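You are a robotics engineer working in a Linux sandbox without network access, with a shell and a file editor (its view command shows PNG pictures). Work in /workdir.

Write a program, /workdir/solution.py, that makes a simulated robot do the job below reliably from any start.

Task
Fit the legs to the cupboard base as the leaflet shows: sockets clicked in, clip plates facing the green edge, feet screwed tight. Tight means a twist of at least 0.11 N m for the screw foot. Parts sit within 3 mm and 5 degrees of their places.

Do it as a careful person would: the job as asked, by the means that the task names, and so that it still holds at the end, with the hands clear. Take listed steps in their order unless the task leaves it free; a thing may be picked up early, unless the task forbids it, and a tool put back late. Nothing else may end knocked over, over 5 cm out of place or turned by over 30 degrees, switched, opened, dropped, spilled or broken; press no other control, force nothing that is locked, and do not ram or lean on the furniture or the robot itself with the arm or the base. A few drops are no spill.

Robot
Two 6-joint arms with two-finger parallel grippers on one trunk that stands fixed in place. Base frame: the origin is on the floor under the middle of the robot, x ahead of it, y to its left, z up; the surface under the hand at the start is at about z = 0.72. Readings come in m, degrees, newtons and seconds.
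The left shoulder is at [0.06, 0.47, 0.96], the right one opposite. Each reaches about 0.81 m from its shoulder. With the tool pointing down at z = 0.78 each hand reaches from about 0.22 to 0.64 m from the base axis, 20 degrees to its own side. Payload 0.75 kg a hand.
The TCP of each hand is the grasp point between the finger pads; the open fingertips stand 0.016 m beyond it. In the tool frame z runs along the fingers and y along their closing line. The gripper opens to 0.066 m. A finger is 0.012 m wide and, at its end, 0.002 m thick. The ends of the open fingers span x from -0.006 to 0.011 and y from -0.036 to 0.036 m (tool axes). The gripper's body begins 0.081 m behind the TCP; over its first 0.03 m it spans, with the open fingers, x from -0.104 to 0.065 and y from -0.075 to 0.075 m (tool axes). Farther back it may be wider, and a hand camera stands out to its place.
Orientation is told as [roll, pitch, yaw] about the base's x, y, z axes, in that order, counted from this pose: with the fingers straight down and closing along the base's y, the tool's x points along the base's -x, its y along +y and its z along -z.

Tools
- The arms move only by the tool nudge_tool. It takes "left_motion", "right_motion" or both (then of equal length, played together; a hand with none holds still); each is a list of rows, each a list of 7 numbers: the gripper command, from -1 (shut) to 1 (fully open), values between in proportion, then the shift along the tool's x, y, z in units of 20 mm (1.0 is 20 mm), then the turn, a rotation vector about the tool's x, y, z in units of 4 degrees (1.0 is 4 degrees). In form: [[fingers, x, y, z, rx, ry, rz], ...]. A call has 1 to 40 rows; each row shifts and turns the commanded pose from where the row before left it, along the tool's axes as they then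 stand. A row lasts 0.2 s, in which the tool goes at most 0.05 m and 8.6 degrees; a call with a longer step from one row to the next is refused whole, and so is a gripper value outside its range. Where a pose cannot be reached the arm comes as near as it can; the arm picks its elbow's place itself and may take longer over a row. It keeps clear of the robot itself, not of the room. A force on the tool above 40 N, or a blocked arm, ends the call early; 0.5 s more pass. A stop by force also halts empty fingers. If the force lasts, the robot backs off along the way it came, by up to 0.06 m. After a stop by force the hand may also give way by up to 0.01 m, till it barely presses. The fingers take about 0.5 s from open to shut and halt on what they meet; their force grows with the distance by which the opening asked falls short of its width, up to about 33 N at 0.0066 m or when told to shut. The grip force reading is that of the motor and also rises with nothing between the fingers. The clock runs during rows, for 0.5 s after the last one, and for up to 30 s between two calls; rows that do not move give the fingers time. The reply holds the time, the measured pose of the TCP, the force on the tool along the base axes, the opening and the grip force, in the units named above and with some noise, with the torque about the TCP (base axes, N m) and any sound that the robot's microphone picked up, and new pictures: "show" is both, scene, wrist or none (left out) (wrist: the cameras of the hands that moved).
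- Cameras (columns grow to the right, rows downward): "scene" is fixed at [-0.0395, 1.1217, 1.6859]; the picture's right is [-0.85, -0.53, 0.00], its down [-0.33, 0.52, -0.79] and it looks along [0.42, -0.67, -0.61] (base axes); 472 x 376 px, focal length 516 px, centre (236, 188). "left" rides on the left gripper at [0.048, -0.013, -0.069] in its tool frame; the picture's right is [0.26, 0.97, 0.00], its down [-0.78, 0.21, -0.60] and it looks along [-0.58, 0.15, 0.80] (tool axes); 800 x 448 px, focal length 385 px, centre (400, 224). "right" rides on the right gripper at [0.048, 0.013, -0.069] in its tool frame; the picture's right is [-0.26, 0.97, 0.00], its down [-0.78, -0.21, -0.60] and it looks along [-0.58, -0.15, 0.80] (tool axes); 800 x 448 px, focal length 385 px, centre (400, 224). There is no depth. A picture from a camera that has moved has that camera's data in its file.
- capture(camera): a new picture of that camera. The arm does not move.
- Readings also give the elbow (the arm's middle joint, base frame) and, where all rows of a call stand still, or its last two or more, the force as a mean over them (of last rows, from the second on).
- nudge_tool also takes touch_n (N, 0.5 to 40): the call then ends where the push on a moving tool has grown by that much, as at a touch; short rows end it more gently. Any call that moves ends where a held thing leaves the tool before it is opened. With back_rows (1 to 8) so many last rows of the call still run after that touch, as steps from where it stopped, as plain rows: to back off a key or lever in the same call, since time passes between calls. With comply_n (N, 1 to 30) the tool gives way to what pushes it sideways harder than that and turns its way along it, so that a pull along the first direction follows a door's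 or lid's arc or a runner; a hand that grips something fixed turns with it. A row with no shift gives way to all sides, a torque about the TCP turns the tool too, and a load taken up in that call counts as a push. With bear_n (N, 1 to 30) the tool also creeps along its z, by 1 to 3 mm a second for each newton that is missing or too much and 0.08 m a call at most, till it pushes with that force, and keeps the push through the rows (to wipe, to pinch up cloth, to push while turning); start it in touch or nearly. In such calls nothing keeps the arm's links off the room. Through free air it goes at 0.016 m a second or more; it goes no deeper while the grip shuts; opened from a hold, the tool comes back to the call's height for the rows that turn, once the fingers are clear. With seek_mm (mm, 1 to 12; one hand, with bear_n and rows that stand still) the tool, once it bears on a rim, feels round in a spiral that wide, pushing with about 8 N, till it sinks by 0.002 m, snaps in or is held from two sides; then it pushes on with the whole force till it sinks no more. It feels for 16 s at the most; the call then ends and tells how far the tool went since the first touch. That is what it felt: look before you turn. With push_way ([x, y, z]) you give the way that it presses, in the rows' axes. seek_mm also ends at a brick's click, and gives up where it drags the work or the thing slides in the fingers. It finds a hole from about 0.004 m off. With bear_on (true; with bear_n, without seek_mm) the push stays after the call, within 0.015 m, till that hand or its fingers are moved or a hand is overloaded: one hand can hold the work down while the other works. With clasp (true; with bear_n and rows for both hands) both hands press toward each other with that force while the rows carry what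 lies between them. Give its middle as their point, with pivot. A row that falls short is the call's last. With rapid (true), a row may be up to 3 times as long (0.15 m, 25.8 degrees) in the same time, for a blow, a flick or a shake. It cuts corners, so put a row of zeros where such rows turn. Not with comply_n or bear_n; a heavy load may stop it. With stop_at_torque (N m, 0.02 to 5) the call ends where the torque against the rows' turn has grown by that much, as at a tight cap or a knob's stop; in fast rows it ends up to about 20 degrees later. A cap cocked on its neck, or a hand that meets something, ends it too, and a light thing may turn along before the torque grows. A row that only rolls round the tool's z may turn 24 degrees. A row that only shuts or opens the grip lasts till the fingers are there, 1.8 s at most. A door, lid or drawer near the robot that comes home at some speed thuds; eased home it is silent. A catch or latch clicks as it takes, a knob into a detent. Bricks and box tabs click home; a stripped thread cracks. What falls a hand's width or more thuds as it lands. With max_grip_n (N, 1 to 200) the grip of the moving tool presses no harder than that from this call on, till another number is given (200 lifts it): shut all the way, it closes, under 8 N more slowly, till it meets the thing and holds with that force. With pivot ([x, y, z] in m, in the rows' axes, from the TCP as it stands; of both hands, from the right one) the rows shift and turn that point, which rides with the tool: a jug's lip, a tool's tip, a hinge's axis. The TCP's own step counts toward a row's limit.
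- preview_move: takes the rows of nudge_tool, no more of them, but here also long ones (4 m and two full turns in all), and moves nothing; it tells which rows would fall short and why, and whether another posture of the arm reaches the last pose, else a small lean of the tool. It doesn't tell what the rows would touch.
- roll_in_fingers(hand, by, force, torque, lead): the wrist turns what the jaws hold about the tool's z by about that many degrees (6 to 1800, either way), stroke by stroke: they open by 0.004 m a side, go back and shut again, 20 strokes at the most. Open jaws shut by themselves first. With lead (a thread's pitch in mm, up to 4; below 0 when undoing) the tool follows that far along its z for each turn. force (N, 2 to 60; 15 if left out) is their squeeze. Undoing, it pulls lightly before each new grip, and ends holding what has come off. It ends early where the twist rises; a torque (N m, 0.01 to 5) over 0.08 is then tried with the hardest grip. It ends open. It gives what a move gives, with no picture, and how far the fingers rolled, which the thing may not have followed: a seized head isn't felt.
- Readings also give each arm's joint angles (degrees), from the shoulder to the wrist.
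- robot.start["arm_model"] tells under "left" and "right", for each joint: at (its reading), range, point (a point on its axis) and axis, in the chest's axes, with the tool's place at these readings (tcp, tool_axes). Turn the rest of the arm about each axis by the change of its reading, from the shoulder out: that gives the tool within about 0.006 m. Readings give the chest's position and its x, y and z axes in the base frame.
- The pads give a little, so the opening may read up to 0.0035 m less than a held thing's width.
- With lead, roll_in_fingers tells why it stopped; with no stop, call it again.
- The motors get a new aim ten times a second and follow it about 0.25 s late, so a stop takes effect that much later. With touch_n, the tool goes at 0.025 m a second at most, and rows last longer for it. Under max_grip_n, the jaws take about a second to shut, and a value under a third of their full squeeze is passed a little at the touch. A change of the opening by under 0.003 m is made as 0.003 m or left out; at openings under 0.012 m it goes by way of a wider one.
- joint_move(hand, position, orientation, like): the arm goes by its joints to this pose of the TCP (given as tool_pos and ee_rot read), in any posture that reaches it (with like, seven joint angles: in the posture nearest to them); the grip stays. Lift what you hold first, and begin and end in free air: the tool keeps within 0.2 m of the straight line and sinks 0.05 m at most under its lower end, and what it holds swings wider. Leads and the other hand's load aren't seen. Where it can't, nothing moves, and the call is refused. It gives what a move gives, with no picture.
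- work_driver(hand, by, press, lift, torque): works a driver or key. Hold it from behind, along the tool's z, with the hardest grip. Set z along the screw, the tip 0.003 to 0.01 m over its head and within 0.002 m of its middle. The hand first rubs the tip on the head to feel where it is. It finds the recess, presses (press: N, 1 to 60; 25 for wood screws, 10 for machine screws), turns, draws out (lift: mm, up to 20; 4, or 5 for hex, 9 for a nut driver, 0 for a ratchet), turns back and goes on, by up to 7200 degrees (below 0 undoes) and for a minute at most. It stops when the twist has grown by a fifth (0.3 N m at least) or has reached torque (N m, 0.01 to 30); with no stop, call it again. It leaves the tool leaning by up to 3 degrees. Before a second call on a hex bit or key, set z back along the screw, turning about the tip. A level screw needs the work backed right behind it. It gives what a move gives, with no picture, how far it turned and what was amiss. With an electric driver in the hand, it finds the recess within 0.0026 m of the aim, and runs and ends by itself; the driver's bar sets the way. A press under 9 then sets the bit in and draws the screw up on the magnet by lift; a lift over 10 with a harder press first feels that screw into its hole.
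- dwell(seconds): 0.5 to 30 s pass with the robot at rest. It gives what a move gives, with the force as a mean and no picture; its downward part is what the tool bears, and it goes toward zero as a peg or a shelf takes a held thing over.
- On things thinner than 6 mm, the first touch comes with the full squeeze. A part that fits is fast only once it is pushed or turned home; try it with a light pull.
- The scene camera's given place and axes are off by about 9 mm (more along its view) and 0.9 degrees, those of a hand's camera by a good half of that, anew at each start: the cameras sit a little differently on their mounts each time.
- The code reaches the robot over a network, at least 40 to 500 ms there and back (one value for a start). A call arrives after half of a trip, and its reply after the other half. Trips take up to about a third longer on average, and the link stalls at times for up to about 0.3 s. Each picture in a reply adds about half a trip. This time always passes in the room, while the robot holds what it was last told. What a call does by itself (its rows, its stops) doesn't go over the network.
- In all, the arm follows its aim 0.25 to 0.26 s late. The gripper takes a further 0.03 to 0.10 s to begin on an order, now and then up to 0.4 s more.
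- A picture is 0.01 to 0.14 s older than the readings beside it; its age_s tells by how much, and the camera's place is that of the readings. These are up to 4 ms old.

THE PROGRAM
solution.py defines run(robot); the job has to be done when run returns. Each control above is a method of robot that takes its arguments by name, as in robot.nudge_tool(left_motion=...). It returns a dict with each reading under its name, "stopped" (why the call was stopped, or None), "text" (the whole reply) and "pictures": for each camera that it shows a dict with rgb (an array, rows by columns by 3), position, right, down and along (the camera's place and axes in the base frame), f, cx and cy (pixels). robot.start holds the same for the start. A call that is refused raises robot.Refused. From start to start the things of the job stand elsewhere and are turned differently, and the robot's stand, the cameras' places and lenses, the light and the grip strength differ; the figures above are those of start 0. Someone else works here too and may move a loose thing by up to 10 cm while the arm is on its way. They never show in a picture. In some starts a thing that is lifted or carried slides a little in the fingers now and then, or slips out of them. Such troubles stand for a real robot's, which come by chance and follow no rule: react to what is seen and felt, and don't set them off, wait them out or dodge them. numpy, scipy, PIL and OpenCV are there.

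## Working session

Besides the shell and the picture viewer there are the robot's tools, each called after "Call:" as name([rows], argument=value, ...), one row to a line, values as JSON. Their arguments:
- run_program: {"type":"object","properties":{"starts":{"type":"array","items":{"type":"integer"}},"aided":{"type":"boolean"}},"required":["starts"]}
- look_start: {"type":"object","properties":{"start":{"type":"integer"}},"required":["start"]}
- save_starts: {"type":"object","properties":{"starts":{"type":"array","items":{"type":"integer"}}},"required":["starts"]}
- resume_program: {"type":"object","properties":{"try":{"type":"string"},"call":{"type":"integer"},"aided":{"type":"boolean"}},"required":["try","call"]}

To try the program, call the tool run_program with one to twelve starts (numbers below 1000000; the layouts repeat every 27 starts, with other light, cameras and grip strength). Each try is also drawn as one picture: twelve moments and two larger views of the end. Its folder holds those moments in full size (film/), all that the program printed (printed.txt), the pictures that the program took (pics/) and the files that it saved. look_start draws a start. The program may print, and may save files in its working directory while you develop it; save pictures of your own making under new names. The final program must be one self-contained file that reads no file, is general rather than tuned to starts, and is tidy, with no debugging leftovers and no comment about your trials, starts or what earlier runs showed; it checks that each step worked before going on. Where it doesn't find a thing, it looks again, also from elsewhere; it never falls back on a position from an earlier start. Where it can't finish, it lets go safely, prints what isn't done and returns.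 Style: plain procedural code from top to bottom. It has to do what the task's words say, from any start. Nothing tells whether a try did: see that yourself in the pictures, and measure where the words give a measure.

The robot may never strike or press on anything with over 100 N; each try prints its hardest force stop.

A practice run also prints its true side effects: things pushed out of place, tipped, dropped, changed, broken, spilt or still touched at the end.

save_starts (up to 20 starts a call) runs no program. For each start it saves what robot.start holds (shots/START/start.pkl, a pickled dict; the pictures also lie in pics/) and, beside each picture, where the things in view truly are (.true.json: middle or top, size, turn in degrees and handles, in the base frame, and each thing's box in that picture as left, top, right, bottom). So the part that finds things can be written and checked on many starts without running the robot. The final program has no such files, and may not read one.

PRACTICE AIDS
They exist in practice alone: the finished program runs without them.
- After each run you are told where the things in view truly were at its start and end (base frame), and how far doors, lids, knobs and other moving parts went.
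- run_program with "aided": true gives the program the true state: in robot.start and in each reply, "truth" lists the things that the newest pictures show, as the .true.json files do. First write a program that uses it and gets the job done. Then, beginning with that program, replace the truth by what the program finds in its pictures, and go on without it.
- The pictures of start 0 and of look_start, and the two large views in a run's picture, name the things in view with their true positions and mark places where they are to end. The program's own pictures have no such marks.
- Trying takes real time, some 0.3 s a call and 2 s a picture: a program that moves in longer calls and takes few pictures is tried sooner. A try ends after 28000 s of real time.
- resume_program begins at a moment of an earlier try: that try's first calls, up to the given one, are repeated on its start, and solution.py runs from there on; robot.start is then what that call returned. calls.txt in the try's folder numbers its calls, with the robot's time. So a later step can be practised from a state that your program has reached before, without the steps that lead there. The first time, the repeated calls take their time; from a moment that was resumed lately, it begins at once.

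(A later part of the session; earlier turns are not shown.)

```bash
cd /workdir && cat src/g_plan.py src/h_work.py
```

```text
# ---------------------------------------------------------------- choosing grasps and ways

# For each kind: the height on its axis at which it is gripped, its width there, and the opening that goes round it.
GRIPS = {"socket": (0.034, 0.04, 0.06), "tube": (0.062, 0.032, 0.052), "clip": (0.014, 0.04, 0.06), "foot": (0.04, 0.05, 0.066)}
MAP_CELL, MAP_CORNER, MAP_SIZE = 0.002, np.array([-0.6, -0.8]), (480, 800)
MARGINS = ((0.01, 0.0), (0.006, 0.7), (0.004, 2.0), (0.0, 8.0))
RELAY_SPOTS = [(-0.03, 0), (-0.09, 0), (0.02, 0), (-0.04, 0.05), (-0.04, -0.05), (-0.215, 0), (-0.215, 0.08), (-0.215, -0.08),
               (-0.215, 0.16), (-0.215, -0.16), (-0.08, 0.21), (-0.08, -0.21)]


def spaced(low, high):
    return np.linspace(low, high, int(np.ceil((high - low) / 0.012)) + 1)


def shell_points(xs, ys, zs):
    points = block(spaced(*xs), spaced(*ys), spaced(*zs))
    return points[((points == points.min(axis=0)) | (points == points.max(axis=0))).any(axis=1)]


BODY_POINTS = np.vstack([shell_points((-0.036, 0.036), (-0.078, 0.078), (-0.12, -0.078)),
                         shell_points((-0.106, 0.067), (-0.036, 0.036), (-0.14, -0.078)),
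                         shell_points((0.032, 0.068), (-0.034, 0.034), (-0.08, -0.06)),
                         shell_points((-0.04, 0.04), (-0.04, 0.04), (-0.23, -0.14))])


def hand_points(opening):
    pieces = finger_pieces(opening)
    blades = [piece[:4] + share * (piece[4:] - piece[:4]) for piece in pieces[::3] for share in np.linspace(0, 1, 14)]
    return np.vstack([BODY_POINTS, *pieces, *blades, *[(blade[:2] + blade[2:]) / 2 for blade in blades]])


def terrain(job, without=None):
    """Maps of how high things stand, widened by several margins. Behind the board and at the robot it keeps well clear."""
    if "bare" not in job:
        points = block(*[MAP_CORNER[i] + MAP_CELL * np.arange(MAP_SIZE[i]) for i in (0, 1)], (0,)).reshape(*MAP_SIZE, 3)
        x, y = points[..., 0], points[..., 1]
        job["bare"] = np.max([ground_under(points), np.minimum(TABLE_Z + 2.2 * (x - 0.165), 0.98),
                              0.79 * ((x > 0.04) & (y < -0.385)), 0.85 * (x < job["right"]["model"][6] + 0.14)], axis=0).astype(np.float32)
    heights = job["bare"].copy()
    pieces = [moved(part["pose"], piece) for part in job["parts"] if part is not without for piece in PIECES[part["kind"]]]
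    for piece in sorted(pieces, key=lambda points: points[:, 2].max()):
        cells = np.round((piece[:, :2] - MAP_CORNER) / MAP_CELL).astype(np.int32)
        cv2.fillConvexPoly(heights, cv2.convexHull(cells[:, ::-1].copy()), float(piece[:, 2].max()))
    return [widened(heights, round(margin / MAP_CELL)) + margin / 4 for margin, _ in MARGINS]


def heights_at(heights, points):
    i, j = np.clip(np.round((points[:, :2] - MAP_CORNER) / MAP_CELL).astype(int), 0, np.array(MAP_SIZE) - 1).T
    return heights[i, j]


def crowding(maps, points):
    """The cost of how near the points come to things; endless where they are inside."""
    for heights, (_, cost) in zip(maps, MARGINS):
        if (points[:, 2] > heights_at(heights, points)).all():
            return cost
    return np.inf


def strain(q):
    """The cost of a posture that is twisted, stooping, or near a straight elbow or wrist."""
    if not within_limits(q):
        return np.inf
    shoulder, elbow, roll, wrist, twist = q[1:] / DEG
    return length([max(0, shoulder - 62) / 3, max(0, 40 - elbow) / 14, roll / 60, max(0, 35 - wrist) / 12, twist / 130]) ** 2


def cheapest(arm, maps, points, tools, rise=0.04):
    """Of several tool poses the one that is easiest to reach and roomiest, with its cost."""
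    best = (np.inf, None)
    costs = [strain(joints_for(arm["model"], tool)) for tool in tools]
    for index in np.argsort(costs):
        cost, tool = costs[index], tools[index]
        if cost >= best[0]:
            break
        if all(within_limits(joints_for(arm["model"], near)) for near in (shift(z=rise) @ tool, backed_off(arm, tool))):
            cost += crowding(maps, moved(tool, points))
            best = min(best, (cost, tool), key=lambda pair: pair[0])
    return best


def swept_points(kind):
    """The open hand on its way in along the fingers."""
    points = hand_points(GRIPS[kind][2])
    return np.vstack([points - (0, 0, back) for back in (0, BACK_OFF / 2, BACK_OFF)])


def grasps(kind):
    """The tool's poses in a part's frame, each with a cost. A grip by the very fingertips reaches a little farther."""
    if kind == "clip":
        choices = [(toward + side, tilt, higher, 0, (side / 20) ** 2 + (tilt / 15) ** 2 + higher * 400) for toward in (0, 180)
                   for side in (-16, 0, 16) for tilt in (-20, -10, 0, 10, 20) for higher in (0, 0.004)]
    else:
        choices = [(0, tilt, 0, 0, (tilt / 40) ** 2) for tilt in np.arange(-140, 141, 5)]
        choices += [(0, tilt, 0.002, 0.005, (tilt / 40) ** 2 + 3) for tilt in (45, 47.5, 50, 52.5, 55, 57.5) if kind != "foot"]
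    return [(shift(z=GRIPS[kind][0] + higher) @ aimed(toward * DEG, tilt * DEG) @ shift(*-PAD) @ shift(z=-short), cost)
            for toward, tilt, higher, short, cost in choices]


def spun(kind, T, grasp, step=10):
    """The tool's poses for one grasp on a part; round parts can be gripped from any side that keeps the jaws level."""
    if kind == "clip":
        tools = [T @ grasp]
    else:
        T = T @ turn_z(heading(T[2, :2]) - heading(grasp[:3, 1]) + np.pi / 2)
        tools = [T @ turn_z(spin * DEG) @ grasp for spin in (range(0, 360, step) if abs(T[2, 2]) > 0.97 else (0, 180))]
    return [tool for tool in tools if tool[2, 2] < -0.45]


def options(job, maps, kind, T, keys=None):
    """For each hand and grasp with which a part at T can be taken or put: the cost and the tool's pose."""
    found, points, choices = {}, swept_points(kind), grasps(kind)
    for hand, index in product(HANDS, range(len(choices))) if keys is None else keys:
        if length(T[:3, 3] - job[hand]["model"][6:9]) < 0.83:
            cost, tool = cheapest(job[hand], maps, points, spun(kind, T, choices[index][0]))
            if cost < np.inf:
                found[hand, index] = (cost + choices[index][1] / 2, tool)
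    return found


def best_link(taking, putting):
    """The cheapest hand and grasp that serves at both ends."""
    return min(((taking[key][0] + putting[key][0], key) for key in taking if key in putting), default=(np.inf, None))


def relay_poses(job, kind, slant):
    """Free, level places on which a part can be set down."""
    places = []
    for x, y in RELAY_SPOTS:
        if all(length(middle(part)[:2] - (x, y)) > 0.07 for part in job["parts"]):
            for yaw in range(0, 360, 60) if kind == "clip" or slant else (0,):
                T = turn_z(yaw * DEG) @ turn_y(slant * DEG) @ shift(*np.negative(MIDDLES[kind]))
                places.append(shift(x, y, ground_under(np.array([x, y, 0])) - lowest(kind, T)) @ T)
    return places


def plan_move(job, kind, goal):
    """Which loose part to take and how. Where no single grasp brings one to the goal, "relay" is where to set it down first."""
    loose = [part for part in job["parts"] if part["kind"] == kind and part["leg"] is None]
    maps = terrain(job)
    putting = options(job, maps, kind, goal)
    plans = []

    def consider(takings, place, ends, extra):
        for part, taking in zip(loose, takings):
            cost, key = best_link(taking, ends)
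            if key:
                plans.append({"cost": cost + extra + 3 * (part["failures"] - part["waiting"]), "part": part,
                              "hand": key[0], "grasp": inverse(part["pose"]) @ taking[key][1], "relay": place})

    consider([options(job, terrain(job, part), kind, part["pose"], putting) for part in loose], None, putting, 0)
    if putting and min((plan["cost"] for plan in plans), default=np.inf) > 9:
        takings = [options(job, terrain(job, part), kind, part["pose"]) for part in loose]
        keys = set(putting).union(*takings)
        for slant in [0] + [rest[1] for rest in FALLEN if rest[0] == kind and 60 < rest[1] < 120]:
            for place in relay_poses(job, kind, slant) if not (slant and plans) else ():
                there = options(job, maps, kind, place, keys)
                consider(takings, place, there, 4 + min(best_link(there, putting)[0], 50))
    return min(plans, key=lambda plan: plan["cost"], default=None)


def travel(job, arm, q, stride=0.03, **options):
    """Go to a posture by the lowest way that clears everything."""
    if q is not PARKED:
        park(job, job[OTHER[arm["hand"]]])
    if "guess" not in arm:
        return follow(job, arm, [q], **options)
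    points = hand_points(arm["opening"])
    if arm["part"]:
        points = np.vstack([points, moved(arm["held"], np.vstack(PIECES[arm["part"]["kind"]]))])
    heights = terrain(job, arm["part"])[0]
    start, end = tool_of(arm), true_tool(arm["model"], q)
    for z in np.arange(0.8, 1.05, 0.02):
        up, down = (in_reach(arm, shift(z=max(z - T[2, 3], 0)) @ T) for T in (start, end))
        passed = np.vstack([moved(true_tool(arm["model"], up + share * (down - up)), points) for share in np.linspace(0, 1, 25)])
        if (passed[:, 2] > heights_at(heights, passed) + (0.035 if arm["part"] else 0.025)).all():
            break
    path = [up] * bool(z > start[2, 3]) + [down] * bool(z > end[2, 3])
    return follow(job, arm, path + [q], stride, **options)


# ---------------------------------------------------------------- taking and putting parts

# For each kind: how high over its hole it comes to rest when put in, how far it slides to get there, and what carries it.
SEATS = {"socket": (-0.01, 0.01, None), "tube": (0.004, 0.028, "socket"), "clip": (0.032, 0.057, "tube"), "foot": (0.075, 0.014, "tube")}
HOVER = 0.03
GAP = 0.004
PECKS = np.vstack([np.zeros((2, 3)), ring(1.6 * MM, 0, 4)[[0, 2, 1, 3]], ring(2.8 * MM, 0, 7)])


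def on_leg(job, kind, leg):
    return next((part for part in job["parts"] if part["kind"] == kind and part["leg"] == leg), None)


def way_in(job, kind, leg):
    """A part's poses where it first meets a leg and where it comes to rest, on the axis of what carries it."""
    height, slide, carrier = SEATS[kind]
    axis = on_leg(job, carrier, leg)["pose"] if carrier else shift(*HOLES[leg])
    return [shift(*moved(axis, (0, 0, PANEL_Z + z - axis[2, 3]))[:2], PANEL_Z + z) @ turn_z(np.pi) for z in (height + slide, height)]


def fresh_view(job, arm):
    return sight(job, arm, view_from(job, arm))


def find_again(job, arm, part):
    """Look for a part that the last picture didn't show at its place: from two more sides, then all about."""
    views = [sight(job, arm, view) for turn in (-30, 30) for view in look(job, arm, middle(part), 0.24, turn, 10)]
    if not sight_resting(job, views, part):
        forget(job, part)
        search(job, middle(part), views)


def holding(arm):
    return arm["opening"] > 0.014


def take_hold(job, arm, part, grasp):
    """Come up to a part, look at it, and shut the fingers on it. False where it isn't there or isn't gripped."""
    _, width, opening = GRIPS[part["kind"]]
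    arm["grip"] = grip_for(opening)
    if not travel(job, arm, in_reach(arm, backed_off(arm, part["pose"] @ grasp)), show="wrist"):
        return False
    if not sight_resting(job, [fresh_view(job, arm)], part):
        find_again(job, arm, part)
        return False
    tool = part["pose"] @ grasp
    there = (follow(job, arm, straight(arm, tool @ shift(z=-0.012)), stride=0.012)
             and follow(job, arm, straight(arm, tool), stride=0.005) and length(miss_of(arm, tool)) < 0.008)
    if there:
        settle(job, arm, tool, within=1.5 * MM, tries=2)
        set_fingers(job, arm, 0)
    if not there or not width - 0.008 < arm["opening"] < width + 0.004:
        draw_back(job, arm, opening)
        find_again(job, arm, part)
        return False
    held = inverse(tool_of(arm)) @ part["pose"]
    arm.update(part=part, held=shift(y=-moved(held, (0, 0, GRIPS[part["kind"]][0]))[1]) @ held)
    return True


def draw_back(job, arm, opening):
    """Open the fingers, and draw them back to where the camera sees what they held."""
    ease(job, arm)
    arm["part"] = None
    set_fingers(job, arm, opening)
    return follow(job, arm, straight(arm, backed_off(arm, tool_of(arm))), stride=0.012, show="wrist")


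def let_go(job, arm, place):
    """Release the held part, and see whether it has come to rest at its place."""
    part = arm["part"]
    clear = draw_back(job, arm, GRIPS[part["kind"]][2])
    part["pose"] = shift(z=place[2, 3] - part["pose"][2, 3]) @ part["pose"]
    if not clear or not sight_resting(job, [fresh_view(job, arm)], part):
        find_again(job, arm, part)


def sight_held(job, arm):
    """Correct how the part lies in the fingers from the newest picture; it may have slid or swung between them."""
    view = fresh_view(job, arm)
    pads = tool_of(arm) @ shift(*PAD)
    starts = [shift(z=-slid * MM) @ pads @ turn_y(swung * DEG) @ shift(*-PAD) @ arm["held"]
              for swung in (0, -15, 15) for slid in (0, 4, 8, 12, 16, 20, 25, -4)]
    if sight_part(job, [view], arm["part"], starts, spread_of((4 * MM, 0.8 * MM, 4 * MM), (2 * DEG, 7 * DEG, 2 * DEG)), pads):
        arm["held"] = inverse(tool_of(arm)) @ arm["part"]["pose"]


def best_tool(job, arm, goal):
    """The cost and the tool's pose for bringing the held part to a goal."""
    kind = arm["part"]["kind"]
    return cheapest(arm, terrain(job, arm["part"]), swept_points(kind), spun(kind, goal, inverse(arm["held"])))


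def hover_over(job, arm, goal, rise):
    """Carry the held part to above a goal and look at it there. Returns the goal, spun as the hand will have it."""
    for _ in range(3):
        tool = best_tool(job, arm, goal)[1]
        if tool is None or not travel(job, arm, in_reach(arm, shift(z=rise + HOVER) @ tool), show="wrist") or not holding(arm):
            return None
        spun_goal = tool @ arm["held"]
        sight_held(job, arm)
        if within_limits(joints_for(arm["model"], spun_goal @ inverse(arm["held"]))):
            return spun_goal
    return None


def carry_to(job, arm, T, stride, **options):
    """Take the held part straight to a pose."""
    return follow(job, arm, straight(arm, T @ inverse(arm["held"])), stride, **options) and holding(arm)


def set_down(job, arm, place):
    place = hover_over(job, arm, place, 0)
    if place is None or not carry_to(job, arm, shift(z=GAP) @ place, 0.008):
        return False
    settle(job, arm, shift(z=GAP) @ place @ inverse(arm["held"]), within=2 * MM, tries=2)
    carry_to(job, arm, shift(z=-2 * MM) @ place, 0.003)
    arm["part"]["waiting"] = 1
    let_go(job, arm, place)
    return True


def set_aside(job, arm):
    """Put the held part down on a free place: upright if that can be done, else as it is."""
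    part, kind = arm["part"], arm["part"]["kind"]
    as_it_is = shift(*-middle(part)) @ part["pose"]
    places = relay_poses(job, kind, 0)
    places = sorted(places, key=lambda T: best_tool(job, arm, T)[0])[:2] + [
        shift(*moved(T, MIDDLES[kind])[:2], lowest(kind, T) - lowest(kind, as_it_is)) @ as_it_is for T in places]
    return any(holding(arm) and set_down(job, arm, place) for place in places)


def press_home(job, arm, seat, forces):
    """Press the held part down ever harder, steering the fingers to stay over its seat. True at a click or when it is down."""
    tool, aside = seat @ inverse(arm["held"]), np.zeros(2)
    for force in forces:
        miss = miss_of(arm, tool)
        if arm["part"]["kind"] != "socket" and miss[2] < 2 * MM:
            return True
        aside = np.clip(aside - 1.2 * miss[:2], -0.008, 0.008)
        q = in_reach(arm, shift(*aside, miss[2] - 1 * MM) @ tool)
        aim = q - resting_error(arm, q, SHOULDER_DOWN) + push_offsets(arm, q, (0, 0, -force))
        drive(job, arm, row_steps(arm["aim"], aim, 0.012))
        if "snap" in job["reply"]["text"]:
            return True
    return False


def put_on_leg(job, arm, leg):
    """Lower the held part into its seat. Where it lands on the rim, lift it, look, and try a little to one side."""
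    part, kind = arm["part"], arm["part"]["kind"]
    mouth, seat = way_in(job, kind, leg)
    spun_seat = hover_over(job, arm, seat, SEATS[kind][1])
    if spun_seat is None:
        return False
    mouth[:3, :3] = seat[:3, :3] = spun_seat[:3, :3]
    for aside in PECKS:
        over = shift(*aside) @ mouth
        if not carry_to(job, arm, shift(z=GAP) @ over, 0.006, learn=True):
            return False
        settle(job, arm, shift(z=GAP) @ over @ inverse(arm["held"]), arm["held"][:3, 3], within=0.7 * MM)
        carry_to(job, arm, shift(z=-0.012 if kind == "socket" else -0.009) @ over, 0.004)
        if part["pose"][2, 3] < mouth[2, 3] - (2.5 if kind == "socket" else 4) * MM:
            break
        if not carry_to(job, arm, shift(z=0.012) @ over, 0.008, show="wrist"):
            return False
        sight_held(job, arm)
    else:
        return False
    if kind != "socket":
        carry_to(job, arm, seat, 0.006)
    part["fast"] = press_home(job, arm, seat, CLICK_FORCES if kind == "socket" else (3, 5, 7, 9)) and kind != "foot"
    part["leg"] = leg
    let_go(job, arm, seat)
    return True


CLICK_FORCES = (10, 14, 18, 21, 24, 24, 27, 27, 30, 30, 30)


def bring(job, kind, leg):
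    """Take a loose part to its leg, or to a place from which it can be taken there."""
    plan = plan_move(job, kind, way_in(job, kind, leg)[1])
    if plan is None:
        search(job)
        return
    arm, part = job[plan["hand"]], plan["part"]
    part["failures"] += 1
    if not take_hold(job, arm, part, plan["grasp"]):
        return
    if carry_to(job, arm, shift(z=0.035) @ part["pose"], 0.006):
        if put_on_leg(job, arm, leg) if plan["relay"] is None else set_down(job, arm, plan["relay"]):
            part["failures"] -= 1
            return
    if not set_aside(job, arm):
        arm["part"] = None
        forget(job, part)
        search(job, middle(part))


def press_again(job, part):
    """Grip a part that isn't home on its leg, and press it down."""
    kind, seat = part["kind"], way_in(job, part["kind"], part["leg"])[1]
    choices = options(job, terrain(job, part), kind, part["pose"])
    if choices:
        hand, index = min(choices, key=lambda key: choices[key][0])
        arm = job[hand]
        if take_hold(job, arm, part, inverse(part["pose"]) @ choices[hand, index][1]):
            seat = seat if kind == "clip" else seat @ turn_z(heading((inverse(seat) @ part["pose"])[:3, 0]))
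            part["fast"] = press_home(job, arm, seat, CLICK_FORCES if kind == "socket" else (3, 6, 9, 12, 15))
            let_go(job, arm, seat)
```

```bash
cd /workdir && cat src/i_screw.py src/j_run.py; echo ------; cat dev/log.py dev/mk.sh dev/sm.sh dev/ov.py dev/ov2.py dev/dv.py
```

```text
# ---------------------------------------------------------------- screwing the feet

SCREWED_Z = PANEL_Z + 0.066
PITCH = 0.003
FOOT_RIM = 0.0425


def stroke_tool(centre, toward, tilt):
    return shift(*centre) @ aimed(toward, tilt) @ shift(*-PAD)


def plan_strokes(job, part):
    """The hand, its tilt and its headings, 5 degrees apart, for the longest clockwise stroke round a foot."""
    maps, points = terrain(job, part), hand_points(FULL_OPENING)
    low = np.r_[HOLES[part["leg"]][:2], SCREWED_Z + FOOT_RIM]
    plans = []
    for hand, tilt in product(HANDS, np.arange(0, 66, 5) * DEG):
        arm = job[hand]
        toward, headings = heading(low - arm["model"][6:9]), []
        for way in (1, -1):
            for turn in np.arange(0, 121, 5) * DEG * way:
                tools = [stroke_tool(low + (0, 0, up), toward + turn, tilt) for up in (0, 0.012)]
                if max(strain(joints_for(arm["model"], tool)) for tool in tools) > 7 or crowding(maps, moved(tools[0], points)) > 2:
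                    break
                headings.append(toward + turn)
        plans.append((len(headings) - tilt / (10 * DEG), hand, tilt, sorted(set(headings), reverse=True)))
    return max(plans, key=lambda plan: plan[0])[1:]


def screw_in(job, part):
    """Turn a foot down its thread stroke by stroke, watching it sink, and then on with a hard press till it is tight."""
    hand, tilt, headings = plan_strokes(job, part)
    arm, hole = job[hand], HOLES[part["leg"]]
    if len(headings) < 4:
        return
    arm["grip"] = 1.0
    span, force, tightened, heights = headings[0] - headings[-1], 9.0, 0.0, []
    first = stroke_tool(moved(part["pose"], (0, 0, FOOT_RIM)), headings[0], tilt)
    if not travel(job, arm, in_reach(arm, shift(z=0.035) @ first), show="wrist"):
        return
    for _ in range(60):
        if "pictures" in job["reply"] and job["reply"]["pictures"]:
            if not sight_resting(job, [fresh_view(job, arm)], part):
                break
            heights.append(part["pose"][2, 3])
        rim = moved(part["pose"], (0, 0, FOOT_RIM))
        rim[:2] = (rim[:2] + hole[:2]) / 2
        tools = [stroke_tool(rim - (0, 0, PITCH * (headings[0] - toward) / (2 * np.pi)), toward, tilt) for toward in headings]
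        if length(miss_of(arm, tools[0])) > 0.008:
            follow(job, arm, straight(arm, tools[0]), stride=0.008)
        settle(job, arm, tools[0], within=1.5 * MM, tries=2)
        set_fingers(job, arm, 0)
        if not 0.042 < arm["opening"] < 0.054:
            break
        down = heights[-1] < SCREWED_Z + 1.5 * MM
        path = [in_reach(arm, tool) for tool in tools]
        error = resting_error(arm, path[0], SHOULDER_DOWN)
        drive(job, arm, aims_along(arm, path[:1] + path, 0.02, error, (0, 0, -(22 if down else force)))[0])
        ease(job, arm)
        tightened += span * down
        if tightened > 400 * DEG:
            part["fast"] = True
            break
        set_fingers(job, arm, FULL_OPENING)
        follow(job, arm, path[::-1], show="wrist")
    arm["held"] = np.eye(4)
    draw_back(job, arm, FULL_OPENING)
    if not sight_resting(job, [fresh_view(job, arm)], part):
        find_again(job, arm, part)


# ---------------------------------------------------------------- the job

LEGS = ("back right", "back left", "front right", "front left")
STEPS = [(kind, leg) for kind in COUNTS for leg in range(4 - COUNTS[kind], 4)]


def get_bearings(job):
    """Find the panel with both cameras, then the parts."""
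    views = []
    for hand in HANDS[::-1]:
        seen = find_panel(job, job[hand])
        if not seen:
            return False
        views += seen
    search(job, views=views)
    return True


def fit_one(job, kind, leg):
    for _ in range(12):
        part = on_leg(job, kind, leg)
        if part is None:
            bring(job, kind, leg)
        elif part["fast"]:
            return True
        elif kind == "foot":
            screw_in(job, part)
        else:
            press_again(job, part)
    return False


def run(robot):
    job = {"robot": robot, "reply": robot.start, "parts": [], **{hand: new_arm(robot.start, hand) for hand in HANDS}}
    if get_bearings(job):
        for kind, leg in STEPS:
            if not fit_one(job, kind, leg):
                break
    for hand in HANDS:
        park(job, job[hand])
------


# ---- development logging (not part of the final program)
import pickle, time, sys, traceback
np.set_printoptions(suppress=True, linewidth=250, precision=1)
LOG=[]; FITS=[]; TR={'yb':None,'things':[]}; KN={'leg tube':'tube','leg socket':'socket','screw foot':'foot','plinth clip':'clip'}
HALF={'socket':(0,0,.021),'tube':(0,0,.0425),'foot':(0,0,.023),'clip':(.0065,0,.013)}
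def say(*a):
    with open('say.txt','a') as f: print(*a,file=f)
def chain(n=2):
    f=sys._getframe(n); out=[]
    while f and f.f_code.co_name not in ('run','fit_one'):
        if not f.f_code.co_name.startswith(('w_','<')) and f.f_code.co_name not in ('drive','follow','send'): out.append(f.f_code.co_name)
        f=f.f_back
    return '<'.join(out[:3])
def note_truth(r):
    if r.get('truth'):
        for t in r['truth']:
            if 'panel' in t['name'] and TR['yb'] is None: TR['yb']=t['centre'][1]; TR['xb']=t['centre'][0]
        if TR['yb'] is not None: TR['things']=[(KN[t['name']],np.array(t['centre'])-[TR['xb'],TR['yb'],0],t['yaw'],t['tilt']) for t in r['truth'] if t['name'] in KN]
def true_of(kind,T):
    c=moved(T,HALF[kind]); ts=[t for t in TR['things'] if t[0]==kind]
    if not ts: return ''
    t=min(ts,key=lambda t:length(t[1]-c))
    return f"TRUE {(t[1]*1e3).round().astype(int)} tilt {t[3]} yaw {t[2]} err {(c-t[1])*1e3}"+(f" dyaw {wrapped(heading(T[:3,0])-(t[2]-90)*DEG)/DEG:.0f}" if kind=='clip' else '')
def wrap(name):
    def deco(w):
        old=globals()[name]; globals()[name]=lambda *a,**k: w(old,*a,**k)
    return deco
@wrap('send')
def w_send(old,job,arm,rows,**o):
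    q0=arm['q'].copy(); r=old(job,arm,rows,**o); h=arm['hand']; note_truth(r); c=chain(3)
    ex=[l[:150] for l in r['text'].split('\n') if not l.startswith(('t:','left_','right_','chest','left joints','right joints'))]
    LOG.append(dict({k:v for k,v in r.items() if k not in('pictures','text')},mount=arm['mount'],hand=h,tag=c,model=arm['model'].copy(),q=arm['q'].copy(),aim=None,n=len(rows),ex=ex))
    say(f"#{len(LOG)} {c} {h[0]} t{r['t']:.0f} n{len(rows)}",moved(tool_of(arm),PAD)*1e3,'q',(arm['q']/DEG).round().astype(int),'F',np.round(r[h+'_wrist_force']).astype(int),'w%.1f'%(r[h+'_grip_width']*1e3),*(['low',arm['part']['pose'][:3,3]*1e3] if arm['part'] else []),r['stopped'] or '',ex or '')
    if DEV.get('states') and 'show' in o and c.startswith(('draw_back','travel<look')): pickle.dump({k:v for k,v in job.items() if k not in('robot','reply','bare')},open(f'state{len(LOG)}.pkl','wb'))
    return r
@wrap('drive')
def w_drive(old,job,arm,aims,**o):
    r=old(job,arm,aims,**o)
    if LOG: LOG[-1]['aim']=arm['aim'].copy()
    return r
@wrap('fit_part')
def w_fit_part(old,views,kind,T,*a,**k):
    f=old(views,kind,T,*a,**k); TR.setdefault('fits',[]).append(f); return f
@wrap('sight_part')
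def w_sight_part(old,job,views,part,starts,spread,frame=None,*a,**k):
    T0=part['pose'].copy(); TR['fits']=[]; ok=old(job,views,part,starts,spread,frame,*a,**k); c=chain(3)
    f=([f for f in TR['fits'] if f['pose'] is part['pose']] or [max(TR['fits'],key=lambda f:f['worth'])])[0]
    mv=np.r_[(moved(f['pose'],HALF[part['kind']])-moved(T0,HALF[part['kind']]))*1e3,to_step(f['pose']@inverse(T0))[3:]/DEG]
    if 'search' not in c or not ok:
        say(f"  see {c} {part['kind']} leg {part['leg']} {'ok' if ok else 'FAILED'} worth {f['worth']:.2f} {f['on_edge']}/{f['in_sight']} moved",mv,f"lean {lean(f['pose'])/DEG:.1f}",true_of(part['kind'],f['pose']))
    if len(views)==1:
        v=views[0]; FITS.append(dict(call=len(LOG),tag=c,kind=part['kind'],leg=part['leg'],before=T0,after=f['pose'],ok=ok,worth=f['worth'],spread=spread,frame=frame,starts=starts,truth=list(TR['things']),parts=[dict(p) for p in job['parts'] if p is not part],
            view=dict({k:v[k] for k in('camera','f','centre','q','opening','hand')},jpg=cv2.imencode('.jpg',v['rgb'],[1,96,cv2.IMWRITE_JPEG_SAMPLING_FACTOR,cv2.IMWRITE_JPEG_SAMPLING_FACTOR_444])[1],hid=cv2.imencode('.png',v['hidden'])[1])))
    return ok
@wrap('plan_move')
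def w_plan_move(old,job,kind,goal):
    t0=time.process_time(); p=old(job,kind,goal)
    say('PLAN',kind,goal[:2,3]*1e3,'cpu %.1f'%(time.process_time()-t0),*([p['hand'],'cost %.1f'%p['cost'],'tilt %.0f'%(np.arccos(np.clip(-p['grasp'][2,2],-1,1))/DEG),'from',middle(p['part'])*1e3,'relay',None if p['relay'] is None else p['relay'][:2,3]*1e3] if p else ['NONE']))
    return p
@wrap('search')
def w_search(old,job,near=None,views=()):
    say('SEARCH',chain(3),None if near is None else near*1e3); ok=old(job,near,views)
    say('FOUND',ok,*[f"{p['kind'][0]}{(middle(p)*1e3).round().astype(int)}{lean(p['pose'])/DEG:.0f}" for p in job['parts'] if p['leg'] is None]); return ok
@wrap('plan_strokes')
def w_plan_strokes(old,job,part):
    p=old(job,part); say('STROKES',part['leg'],p[0],'tilt %.0f'%(p[1]/DEG),'span',5*len(p[2])-5); return p
@wrap('fit_one')
def w_fit_one(old,job,kind,leg):
    if (kind,leg)==DEV.get('until'): return False
    say('STEP',kind,leg); pickle.dump({k:v for k,v in job.items() if k not in('robot','reply','bare')},open(f'state{len(LOG)}.pkl','wb')); say('  state',len(LOG))
    ok=old(job,kind,leg); say('DONE' if ok else 'GAVE UP',kind,leg); return ok
DEV={}
_run=run
def run(robot):
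    note_truth(robot.start)
    try: DEV.get('main',_run)(robot)
    except Exception: say(traceback.format_exc()); print(traceback.format_exc()[-600:])
    finally: pickle.dump((LOG,FITS),open('log.pkl','wb'))
#!/bin/bash
# usage: mk.sh [extra python lines or files]
cd /workdir; cat src/[a-w]_*.py dev/log.py > solution.py
for a in "$@"; do if [ -f "$a" ]; then cat "$a" >> solution.py; else echo "$a" >> solution.py; fi; done
python -c "import ast;ast.parse(open('solution.py').read())" && python -m pyflakes solution.py 2>/dev/null | head
#!/bin/bash
# summary of a run: sm.sh run [from-pattern] [to-pattern]
sed -n "/${2:-STEP}/,/${3:-ZZZ}/p" /workdir/runs/$1/say.txt | grep -E "see |PLAN|SEARCH|FOUND|snap|GAVE|reach|STROKES|STEP|Error|thud|left the|stopped|crack" | sed -E 's/ +/ /g; s/sight_resting<//; s/<bring//; s/ leg None//; s/hover_over<//; s/ yaw [-0-9.]+ err/ err/; s/ cpu [0-9.]+//' | cut -c1-${4:-190}
import sys
from dv import *
ims=[]
for a in sys.argv[1:]:
    if not a.isdigit(): LOG,FITS=load_log(a); continue
    ims.append(overlay([f for f in FITS if f['call']==int(a)][0]))
sheet(ims,flip=False)
import sys
from dv import *
ims=[]
for a in sys.argv[1:]:
    if not a.isdigit(): LOG,FITS=load_log(a); continue
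    f=[f for f in FITS if f['call']==int(a)][0]; v=hiding(view_of(f),f['parts']); k=f['kind']
    r=fit_part([v],k,f['before'],f['spread'],(16,10,5,3,2),f['frame']); T=r['pose']
    im=np.ascontiguousarray((255*(v['rgb']/255)**.6).astype('uint8'))
    p,o,s=(clip_outline if k=='clip' else partial(round_outline,k))(v,T); at=pixels(v,moved(inverse(v['camera'])@T,p)); keep=inside(v,at)&(sample(v['hidden'],at)==0)
    off,st=find_edges(v['blue' if k=='clip' else 'tone'],at[keep],o[keep],s[keep],2); good=(st>4)&(abs(off)<1)
    c=np.clip(pixels(v,moved(inverse(v['camera'])@T,MIDDLES[k])).astype(int),(130,130),(670,318))
    im=cv2.resize(im[c[1]-130:c[1]+130,c[0]-130:c[0]+130],None,fx=2,fy=2,interpolation=cv2.INTER_CUBIC); at=(at-(c-130))*2+.5
    draw(v,at[keep][good],(0,255,0),im); draw(v,at[keep][~good],(255,0,0),im)
    im=np.ascontiguousarray(im[::-1,::-1]); cv2.putText(im,f"#{a} {r['worth']:.2f}",(5,15),0,.5,(255,0,255)); ims.append(im)
sheet(ims,3,flip=False)
import sys, glob, pickle, json, time
_src = ''.join(open(f).read() for f in sorted(glob.glob('/workdir/src/[a-w]_*.py')))
exec(compile(_src, 'src', 'exec'))
from scipy.optimize import least_squares
np.set_printoptions(suppress=True, linewidth=220, precision=3)
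def read_tool(l, h): return shift(*SHOULDERS[h]) @ forward(read_joints(l, h))
def draw(view, at, col, im=None):
    im = np.clip(view['rgb'],0,255).astype('uint8').copy() if im is None else im
    for u in at:
        if abs(u).max() < 3000: cv2.circle(im, tuple(np.round(u*8).astype(int)), 5, col, -1, cv2.LINE_AA, 3)
    return im
def sheet(ims, cols=2, f='/workdir/pics/m1.png', flip=True, scale=1):
    ims = [i[::-1, ::-1] if flip else i for i in ims]
    H = max(i.shape[0] for i in ims); W = max(i.shape[1] for i in ims)
    out = np.zeros((H*((len(ims)+cols-1)//cols), W*cols, 3), 'uint8')
    for k, i in enumerate(ims): out[k//cols*H:k//cols*H+i.shape[0], k%cols*W:k%cols*W+i.shape[1]] = i
    if scale != 1: out = cv2.resize(out, None, fx=scale, fy=scale, interpolation=cv2.INTER_AREA if scale < 1 else cv2.INTER_CUBIC)
    cv2.imwrite(f, out[..., ::-1])
def offline_cal(L, h, yb, tags=('panel',)):
    """calibrate one arm from logged pictures, the panel's place being known"""
    mount = np.mean([to_step(inverse(read_tool(l, h)) @ picture_pose(l['pictures'][h])) for l in L if h in l['pictures'] and h+'_ee_rot' in l], axis=0); mount = from_step(mount)
    m0 = np.zeros(18); m0[6:9] = SHOULDERS[h] - [0.54, yb, 0]
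    sig = np.r_[np.full(6, .06), .003, .003, .002, np.full(3, .005), np.full(3, .01), np.full(3, .001)]
    m = m0.copy(); obs = []
    for rep in range(2):
      obs = []
      for l in L:
        if l.get('tag') not in tags or h not in l['pictures'] or h+'_ee_rot' not in l: continue
        q = read_joints(l, h); best = None
        for a, b in ([(0, 0)] if (obs or rep) else [(a, b) for a in (-4, 0, 4) for b in (-4, 0, 4)]):
            C = true_camera(m, mount, q) @ from_step([0, 0, 0, a*DEG, b*DEG, 0]); v = new_view(l['pictures'][h], C)
            v['hidden'] = cv2.dilate((v['rgb'].max(2) < 0).astype('uint8'), np.ones((5, 5)))
            f = fit([v], C, inverse(C), panel_outline, spread_of(.01, .05), (24, 16, 10, 6, 3, 2, 2) if not rep else (6, 3, 2, 2))
            if best is None or f['on_edge'] > best['on_edge']: best = f; best['C'] = inverse(f['pose']) @ C
        if best['on_edge'] < 120: continue
        W = np.linalg.cholesky(np.linalg.inv(np.linalg.inv(best['known']+np.eye(6)) + spread_of(.0003, .0007))).T
        obs.append((q, best['C'], W))
        def res(x): return np.concatenate([W @ to_step(inverse(C) @ true_camera(x, mount, q)) for q, C, W in obs] + [(x-m0)/sig])
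        if not rep: m = least_squares(res, m, x_scale=sig).x
      s = least_squares(res, m, x_scale=sig, loss='soft_l1'); m = s.x
    print(h, len(obs), 'chi', np.sqrt(np.mean(s.fun[:-18]**2)).round(2), np.degrees(m[:6]).round(1), ((m[6:12]-m0[6:12])*1e3).round(1), np.degrees(m[12:]).round(2))
    return m, mount
def layers(v):
    rgb=v['rgb'].astype(np.float32)
    for n,l in {"rgb": rgb, "grey": rgb.mean(axis=2), "blue": rgb[..., 2], "tone": 2 * rgb.max(axis=2) - rgb.min(axis=2)}.items(): v[n]=np.minimum(l+.5,255).astype('uint8')
def load_survey(s, run='012'):
    S=pickle.load(open(f'/workdir/runs/{run}_start{s}/survey.pkl','rb'))
    for v in S['views']:
        v['rgb']=v['raw']; layers(v)
    K={'leg tube':'tube','leg socket':'socket','screw foot':'foot','plinth clip':'clip'}
    S['things']=[(K[t['name']],np.array(t['centre'])-[.54,S['yb'],0],t['yaw'],t['tilt']) for t in S['truth'] if t['name'] in K]
    return S
def recal(s):
    import os
    f=f'/workdir/dev/cache/{s}.pkl'; S=load_survey(s)
    if os.path.exists(f): S.update(pickle.load(open(f,'rb')))
    else:
        for h in HANDS:
            arm=S[h]; views=[v for v in S['views'] if v['hand']==h]
            if len(views)<10: continue
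            arm['model']=arm['guess'].copy(); arm['sightings']=[]; arm.pop('fingers'); calibrate(arm,views[:8])
            for v in views[8:]: sight({'parts':[]},arm,v)
            print(h[0],np.array([x['misfit'] for x in arm['sightings']]).round().astype(int),end=' ')
        os.makedirs('/workdir/dev/cache',exist_ok=True); pickle.dump({h:S[h] for h in HANDS},open(f,'wb'))
    for v in S['views']: renew(S[v['hand']],v)
    return S
HALF={'socket':.021,'tube':.0425,'foot':.023}
ALL=(0,1,3,4,5,8,12,18,22,23,24,26)
def load_log(run):
    LOG,FITS=pickle.load(open(f'/workdir/runs/{run}/log.pkl','rb'))
    return LOG,FITS
def view_of(f):
    v=dict(f['view']); v['rgb']=cv2.imdecode(v.pop('jpg'),1).astype(np.float32); v['hidden']=cv2.imdecode(v.pop('hid'),0)
    layers(v); return v
def overlay(f,gamma=.7,T=None,panel=True):
    v=view_of(f); im=np.ascontiguousarray((255*(v['rgb']/255)**gamma).astype('uint8'))
    ol=clip_outline if f['kind']=='clip' else partial(round_outline,f['kind'])
    for P,col in ((f['before'],(0,120,255)),(f['after'] if T is None else T,(255,0,0))):
        draw(v,pixels(v,moved(inverse(v['camera'])@P,ol(v,P)[0])),col,im)
    if panel: draw(v,pixels(v,moved(inverse(v['camera']),panel_outline(v,np.eye(4))[0])),(0,200,0),im)
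    im=np.ascontiguousarray(im[::-1,::-1]); cv2.putText(im,f"#{f['call']} {f['tag'][:30]} {f['worth']:.2f}",(5,15),0,.5,(255,0,255)); return im
```

```bash
cd /workdir && sed -n '/STEP foot 0/,$p' runs/014_start2/say.txt | cut -c1-250 | head -90
```

```text
STEP foot 0
  state 262
PLAN foot [ 95.7 -88. ] cpu 0.4 right cost 1.1 tilt 35 from [ 109.8 -205.2  762. ] relay None
#263 travel<park<travel l t547 n21 [-284.2  453.7  978.8] q [  0 -28 131  -1  77   0] F [ 4 -1  1] w59.8  
#264 travel<take_hold<bring r t551 n18 [  86.2 -229.1  825.8] q [ 19  43  75  29  34 -50] F [-7 -3  2] w65.8  
  see sight_resting<take_hold<bring foot leg None ok worth 0.93 85/91 moved [ 0.5  0.4 -2.   1.  -0.1  0.5] lean 1.3 TRUE [ 110 -205  763] tilt 0 yaw -90.0 err [ 0.3  0.3 -2.9]
#265 take_hold<bring r t554 n6 [ 104.7 -208.5  785.5] q [ 20  52  66  31  33 -51] F [-8 -4  3] w65.8  
#266 take_hold<bring r t555 n3 [ 110.  -203.   776.3] q [ 21  55  63  30  33 -51] F [-10  -4   2] w65.8  
#267 settle<take_hold<bring r t556 n1 [ 109.8 -204.3  776.9] q [ 21  54  64  30  33 -50] F [10  4 -3] w65.8  
#268 set_fingers<take_hold<bring r t558 n1 [ 109.6 -204.4  777.2] q [ 21  54  64  30  32 -51] F [10  4  0] w48.1  
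#269 carry_to<bring r t560 n6 [ 110.8 -203.3  812.2] q [ 21  51  64  28  36 -48] F [ 3  0 -5] w48.1 low [ 111.5 -202.8  772.1]  
#270 travel<hover_over<put_on_leg r t563 n12 [ 95.9 -88.  927.5] q [34 54 35  3 55 -7] F [10  6  2] w48.1 low [ 96.3 -87.5 887.3]  
  see sight_held<hover_over<put_on_leg foot leg None FAILED worth 0.27 106/184 moved [-0.1 -0.5  1.3  0.4 -1.6 -0.2] lean 2.6 TRUE [ 95 -87 912] tilt 0 yaw -99.0 err [ 0.9 -1.4 -0.3]
#271 carry_to<put_on_leg<bring r t566 n8 [ 96.7 -88.3 887.7] q [34 56 38  3 51 -7] F [3 1 2] w48.1 low [ 96.6 -88.5 847.5]  
#272 settle<put_on_leg<bring r t567 n1 [ 95.1 -87.8 887.2] q [34 56 38  4 51 -7] F [ 1  1 -4] w48.1 low [ 94.7 -87.9 847.1]  
#273 settle<put_on_leg<bring r t568 n1 [ 96.3 -87.7 889.4] q [34 56 38  3 51 -7] F [ 4  3 -2] w48.1 low [ 96.1 -87.7 849.2]  
#274 carry_to<put_on_leg<bring r t569 n4 [ 96.4 -88.4 876.9] q [34 56 40  3 49 -7] F [0 0 3] w48.1 low [ 96.4 -88.6 836.7]  
#275 carry_to<put_on_leg<bring r t570 n1 [ 95.5 -86.7 871. ] q [34 56 40  4 48 -7] F [-6 -3  1] w48.1 low [ 95.2 -86.7 830.8]  
#276 ease<draw_back<let_go r t572 n2 [ 95.9 -88.  870.3] q [34 56 40  4 48 -7] F [-5 -3 -3] w48.1 low [ 95.7 -88.1 830.2]  
#277 set_fingers<draw_back<let_go r t573 n1 [ 96.2 -87.6 871.1] q [34 56 40  3 48 -7] F [-5 -4 -2] w66.0  
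#278 draw_back<let_go<put_on_leg r t575 n9 [  70.3 -109.7  921.9] q [33 43 55  4 46 -8] F [11  8  0] w66.0  
  see sight_resting<let_go<put_on_leg foot leg 0 ok worth 0.79 81/102 moved [-0.2 -0.3 -0.5  0.2 -0.2  0.8] lean 0.2 TRUE [ 95 -88 854] tilt 0 yaw -99.0 err [ 0.5 -0.4 -0.5]
STROKES 0 right tilt 50 span 90
#279 travel<screw_in r t579 n11 [ 95.3 -88.7 899.7] q [ 24  65  25  42  65 -63] F [5 2 1] w66.0  
  see sight_resting<screw_in foot leg 0 FAILED worth 0.22 79/94 moved [-1.5 -1.2  0.2  0.7 -1.  -0. ] lean 1.3 TRUE [ 95 -88 854] tilt 0 yaw -99.0 err [-1.  -1.6 -0.3]
#280 ease<draw_back<screw_in r t580 n1 [ 97.  -88.6 907.1] q [ 24  65  23  42  65 -62] F [7 2 0] w66.0  
#281 set_fingers<draw_back<screw_in r t581 n1 [ 97.  -88.6 906.9] q [ 24  65  23  42  65 -62] F [4 1 1] w66.0  
#282 draw_back<screw_in r t583 n7 [  88.9 -133.9  947.4] q [ 21  51  42  45  64 -69] F [12  5 -1] w66.0  
  see sight_resting<screw_in foot leg 0 FAILED worth 0.12 52/55 moved [-0.6 -0.6 -0.3  0.4 -0.4  0.7] lean 0.7 TRUE [ 95 -88 854] tilt 0 yaw -99.0 err [-0.1 -1.  -0.8]
#283 travel<look<find_again r t586 n8 [  28.5 -181.7  955.7] q [ 30  48  34   4  89 -33] F [ 6  3 -1] w66.0  
#284 travel<look<find_again r t589 n11 [-22.6 -74.5 944.5] q [ 46  52  29 -12  86  42] F [-10 -10  -4] w66.0  
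  see sight_resting<find_again<screw_in foot leg 0 ok worth 0.89 107/120 moved [ 0.6 -0.1  0.1 -0.   0.3  0.8] lean 0.3 TRUE [ 95 -88 854] tilt 0 yaw -99.0 err [ 1.1 -0.5 -0.4]
STROKES 0 right tilt 50 span 90
#285 travel<screw_in r t594 n18 [ 97.7 -89.3 909.2] q [ 24  65  23  42  66 -63] F [2 1 2] w66.0  
  see sight_resting<screw_in foot leg 0 FAILED worth 0.23 80/92 moved [-2.  -0.9  0.5  0.5 -1.1 -0.2] lean 1.1 TRUE [ 95 -88 854] tilt 0 yaw -99.0 err [-0.9 -1.4  0.2]
#286 ease<draw_back<screw_in r t595 n2 [ 98.9 -89.5 914. ] q [ 24  65  21  42  67 -62] F [-7 -3 -3] w66.0  
#287 set_fingers<draw_back<screw_in r t596 n1 [ 98.7 -89.5 914.5] q [ 24  66  20  42  67 -62] F [-6 -2 -1] w66.0  
#288 draw_back<screw_in r t599 n9 [  90.8 -135.7  954.8] q [ 20  51  40  45  65 -69] F [11  4  0] w66.0  
  see sight_resting<screw_in foot leg 0 FAILED worth -0.12 45/45 moved [-1.6 -1.2  0.3  0.7 -0.9 -0.3] lean 1.0 TRUE [ 95 -88 854] tilt 0 yaw -99.0 err [-0.5 -1.7 -0.1]
#289 travel<look<find_again r t601 n8 [  29.5 -183.   955.4] q [ 29  47  35   4  88 -34] F [ 6  3 -1] w66.0  
#290 travel<look<find_again r t604 n11 [-22.6 -75.5 945.7] q [ 46  51  30 -12  86  42] F [-7 -7 -2] w66.0  
  see sight_resting<find_again<screw_in foot leg 0 ok worth 0.84 100/119 moved [-0.2 -0.1 -0.1 -0.  -0.2  1.1] lean 0.2 TRUE [ 95 -88 854] tilt 0 yaw -99.0 err [ 0.9 -0.5 -0.5]
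STROKES 0 right tilt 50 span 90
#291 travel<screw_in r t609 n18 [ 97.9 -88.8 909.9] q [ 24  65  23  42  66 -63] F [1 0 1] w66.0  
  see sight_resting<screw_in foot leg 0 FAILED worth 0.20 78/88 moved [-1.8 -1.   0.6  0.5 -1.   0. ] lean 1.1 TRUE [ 95 -88 854] tilt 0 yaw -99.0 err [-0.9 -1.5  0.1]
#292 ease<draw_back<screw_in r t611 n2 [100.  -89.2 916.5] q [ 24  65  20  41  67 -61] F [-6 -2 -2] w66.0  
#293 set_fingers<draw_back<screw_in r t612 n1 [100.3 -89.  917.6] q [ 24  66  20  41  67 -61] F [-6 -2 -1] w66.0  
#294 draw_back<screw_in r t614 n9 [  92.6 -134.5  956.6] q [ 20  52  39  44  65 -68] F [15  5  0] w66.0  
  see sight_resting<screw_in foot leg 0 FAILED worth -0.20 42/42 moved [-0.8 -0.7 -0.2  0.4 -0.5 -0.2] lean 0.7 TRUE [ 95 -88 854] tilt 0 yaw -99.0 err [ 0.  -1.2 -0.7]
#295 travel<look<find_again r t617 n8 [  27.9 -182.9  954.1] q [ 30  47  35   4  89 -33] F [ 1 -1 -4] w66.0  
#296 travel<look<find_again r t620 n11 [-24.3 -75.6 944.5] q [ 46  51  31 -12  86  42] F [ -9 -10  -3] w66.0  
  see sight_resting<find_again<screw_in foot leg 0 ok worth 0.88 106/120 moved [ 0.2  0.4 -0.  -0.3  0.1  1.3] lean 0.2 TRUE [ 95 -88 854] tilt 0 yaw -99.0 err [ 1.1 -0.2 -0.5]
STROKES 0 right tilt 50 span 90
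#297 travel<screw_in r t625 n18 [ 97.  -87.6 907.9] q [ 24  65  23  43  65 -63] F [2 2 2] w66.0  
  see sight_resting<screw_in foot leg 0 FAILED worth 0.19 79/93 moved [-2.1 -1.4  0.7  0.8 -1.2 -0.1] lean 1.2 TRUE [ 95 -88 854] tilt 0 yaw -99.0 err [-1.  -1.5  0.2]
#298 ease<draw_back<screw_in r t626 n2 [ 97.8 -88.  909.4] q [ 24  65  23  42  66 -63] F [-1 -1 -1] w66.0  
#299 set_fingers<draw_back<screw_in r t627 n1 [ 97.9 -88.1 909.6] q [ 24  65  22  42  66 -63] F [-1  1 -2] w66.0  
#300 draw_back<screw_in r t629 n7 [  91.1 -134.4  949.4] q [ 20  52  40  45  65 -69] F [15  6  0] w66.0  
  see sight_resting<screw_in foot leg 0 FAILED worth -0.03 45/51 moved [-1.  -1.   0.6  0.6 -0.5  0.4] lean 0.6 TRUE [ 95 -88 854] tilt 0 yaw -99.0 err [ 0.1 -1.2  0.1]
#301 travel<look<find_again r t632 n8 [  28.7 -182.3  958.4] q [ 29  47  35   4  89 -33] F [14  7  2] w66.0  
#302 travel<look<find_again r t635 n11 [-22.7 -73.3 945. ] q [ 46  52  29 -12  87  42] F [1 2 2] w66.0  
  see sight_resting<find_again<screw_in foot leg 0 ok worth 0.90 109/121 moved [-0.1 -0.   0.3  0.  -0.1  0.3] lean 0.1 TRUE [ 95 -88 854] tilt 0 yaw -99.0 err [ 1.  -0.2 -0.2]
STROKES 0 right tilt 50 span 90
#303 travel<screw_in r t640 n18 [ 96.7 -88.3 907.9] q [ 24  64  24  43  65 -64] F [2 1 2] w66.0  
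  see sight_resting<screw_in foot leg 0 FAILED worth 0.18 78/93 moved [-2.  -1.3  0.6  0.7 -1.1  0. ] lean 1.3 TRUE [ 95 -88 854] tilt 0 yaw -99.0 err [-1.  -1.5  0.3]
#304 ease<draw_back<screw_in r t641 n2 [ 98.4 -88.7 911.2] q [ 24  65  23  42  66 -63] F [3 2 0] w66.0  
#305 set_fingers<draw_back<screw_in r t642 n1 [ 98.4 -88.7 911.2] q [ 24  65  23  42  66 -63] F [4 2 0] w66.0  
#306 draw_back<screw_in r t644 n7 [  91.3 -135.2  950.8] q [ 20  52  40  45  65 -69] F [14  5  0] w66.0  
  see sight_resting<screw_in foot leg 0 FAILED worth 0.00 48/49 moved [-1.4 -1.4  0.3  0.8 -0.8 -0.3] lean 1.0 TRUE [ 95 -88 854] tilt 0 yaw -99.0 err [-0.4 -1.6  0.1]
#307 travel<look<find_again r t647 n8 [  28.7 -182.   956.5] q [ 29  47  35   4  88 -33] F [ 9  4 -1] w66.0  
#308 travel<look<find_again r t650 n11 [-22.4 -73.6 944.5] q [ 46  52  28 -12  87  42] F [-10 -10  -3] w66.0  
  see sight_resting<find_again<screw_in foot leg 0 ok worth 0.85 101/119 moved [-0.1 -0.1  0.2  0.  -0.1  0.3] lean 0.1 TRUE [ 95 -88 854] tilt 0 yaw -99.0 err [ 0.9 -0.3 -0. ]
STROKES 0 right tilt 50 span 90
#309 travel<screw_in r t655 n18 [ 95.7 -89.2 901. ] q [ 24  64  25  43  65 -64] F [5 3 1] w66.0  
  see sight_resting<screw_in foot leg 0 FAILED worth 0.16 75/97 moved [-2.1 -1.5 -0.2  0.9 -1.2 -0.7] lean 1.5 TRUE [ 95 -88 854] tilt 0 yaw -99.0 err [-1.2 -1.8 -0.2]
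#310 ease<draw_back<screw_in r t656 n2 [ 98.2 -89.2 907.6] q [ 24  65  23  42  66 -63] F [-9 -4 -1] w66.0  
#311 set_fingers<draw_back<screw_in r t658 n1 [ 98.1 -89.3 908.4] q [ 24  64  24  42  65 -63] F [-10  -3   0] w66.0  
#312 draw_back<screw_in r t660 n9 [  90.  -135.3  947.8] q [ 20  52  41  45  65 -69] F [15  6  0] w66.0  
  see sight_resting<screw_in foot leg 0 FAILED worth 0.07 47/53 moved [-1.5 -1.4  0.2  0.7 -0.8  0.5] lean 1.1 TRUE [ 95 -88 854] tilt 0 yaw -99.0 err [-0.6 -1.7  0.2]
#313 travel<look<find_again r t663 n8 [  27.7 -182.2  954.4] q [ 29  47  35   4  89 -33] F [ 0  0 -4] w66.0  
#314 travel<look<find_again r t666 n11 [-23.7 -74.1 945.4] q [ 46  52  30 -12  86  42] F [ -9 -10  -2] w66.0  
  see sight_resting<find_again<screw_in foot leg 0 ok worth 0.87 103/119 moved [ 0.2  0.1 -0.4 -0.1  0.  -0.7] lean 0.2 TRUE [ 95 -88 854] tilt 0 yaw -99.0 err [ 1.1 -0.2 -0.5]
STROKES 0 right tilt 50 span 90
#315 travel<screw_in r t671 n18 [ 96.  -89.1 902. ] q [ 24  64  26  43  64 -64] F [-13  -5   0] w66.0  
  see sight_resting<screw_in foot leg 0 FAILED worth 0.19 76/100 moved [-2.2 -1.7  0.9  0.9 -1.2  0.1] lean 1.4 TRUE [ 95 -88 854] tilt 0 yaw -99.0 err [-1.2 -1.8  0.4]
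#316 ease<draw_back<screw_in r t672 n2 [ 96.8 -89.9 902.2] q [ 24  64  25  42  65 -64] F [ 2  0 -1] w66.0  
#317 set_fingers<draw_back<screw_in r t673 n1 [ 96.9 -90.  902.3] q [ 24  64  26  42  65 -64] F [-1  0  0] w66.0  
#318 draw_back<screw_in r t675 n7 [  89.3 -136.1  942.2] q [ 20  52  42  45  65 -69] F [14  6 -1] w66.0  
  see sight_resting<screw_in foot leg 0 FAILED worth 0.18 50/60 moved [-1.4 -1.4  0.4  0.9 -0.8  0.6] lean 1.1 TRUE [ 95 -88 854] tilt 0 yaw -99.0 err [-0.3 -1.6 -0.1]
#319 travel<look<find_again r t678 n8 [  28.6 -181.7  956.3] q [ 30  48  34   4  90 -33] F [9 6 0] w66.0  
```

```bash
cd /workdir/dev && python ov.py 014_start2 270 278 279 282
```

```text
(no output)
```

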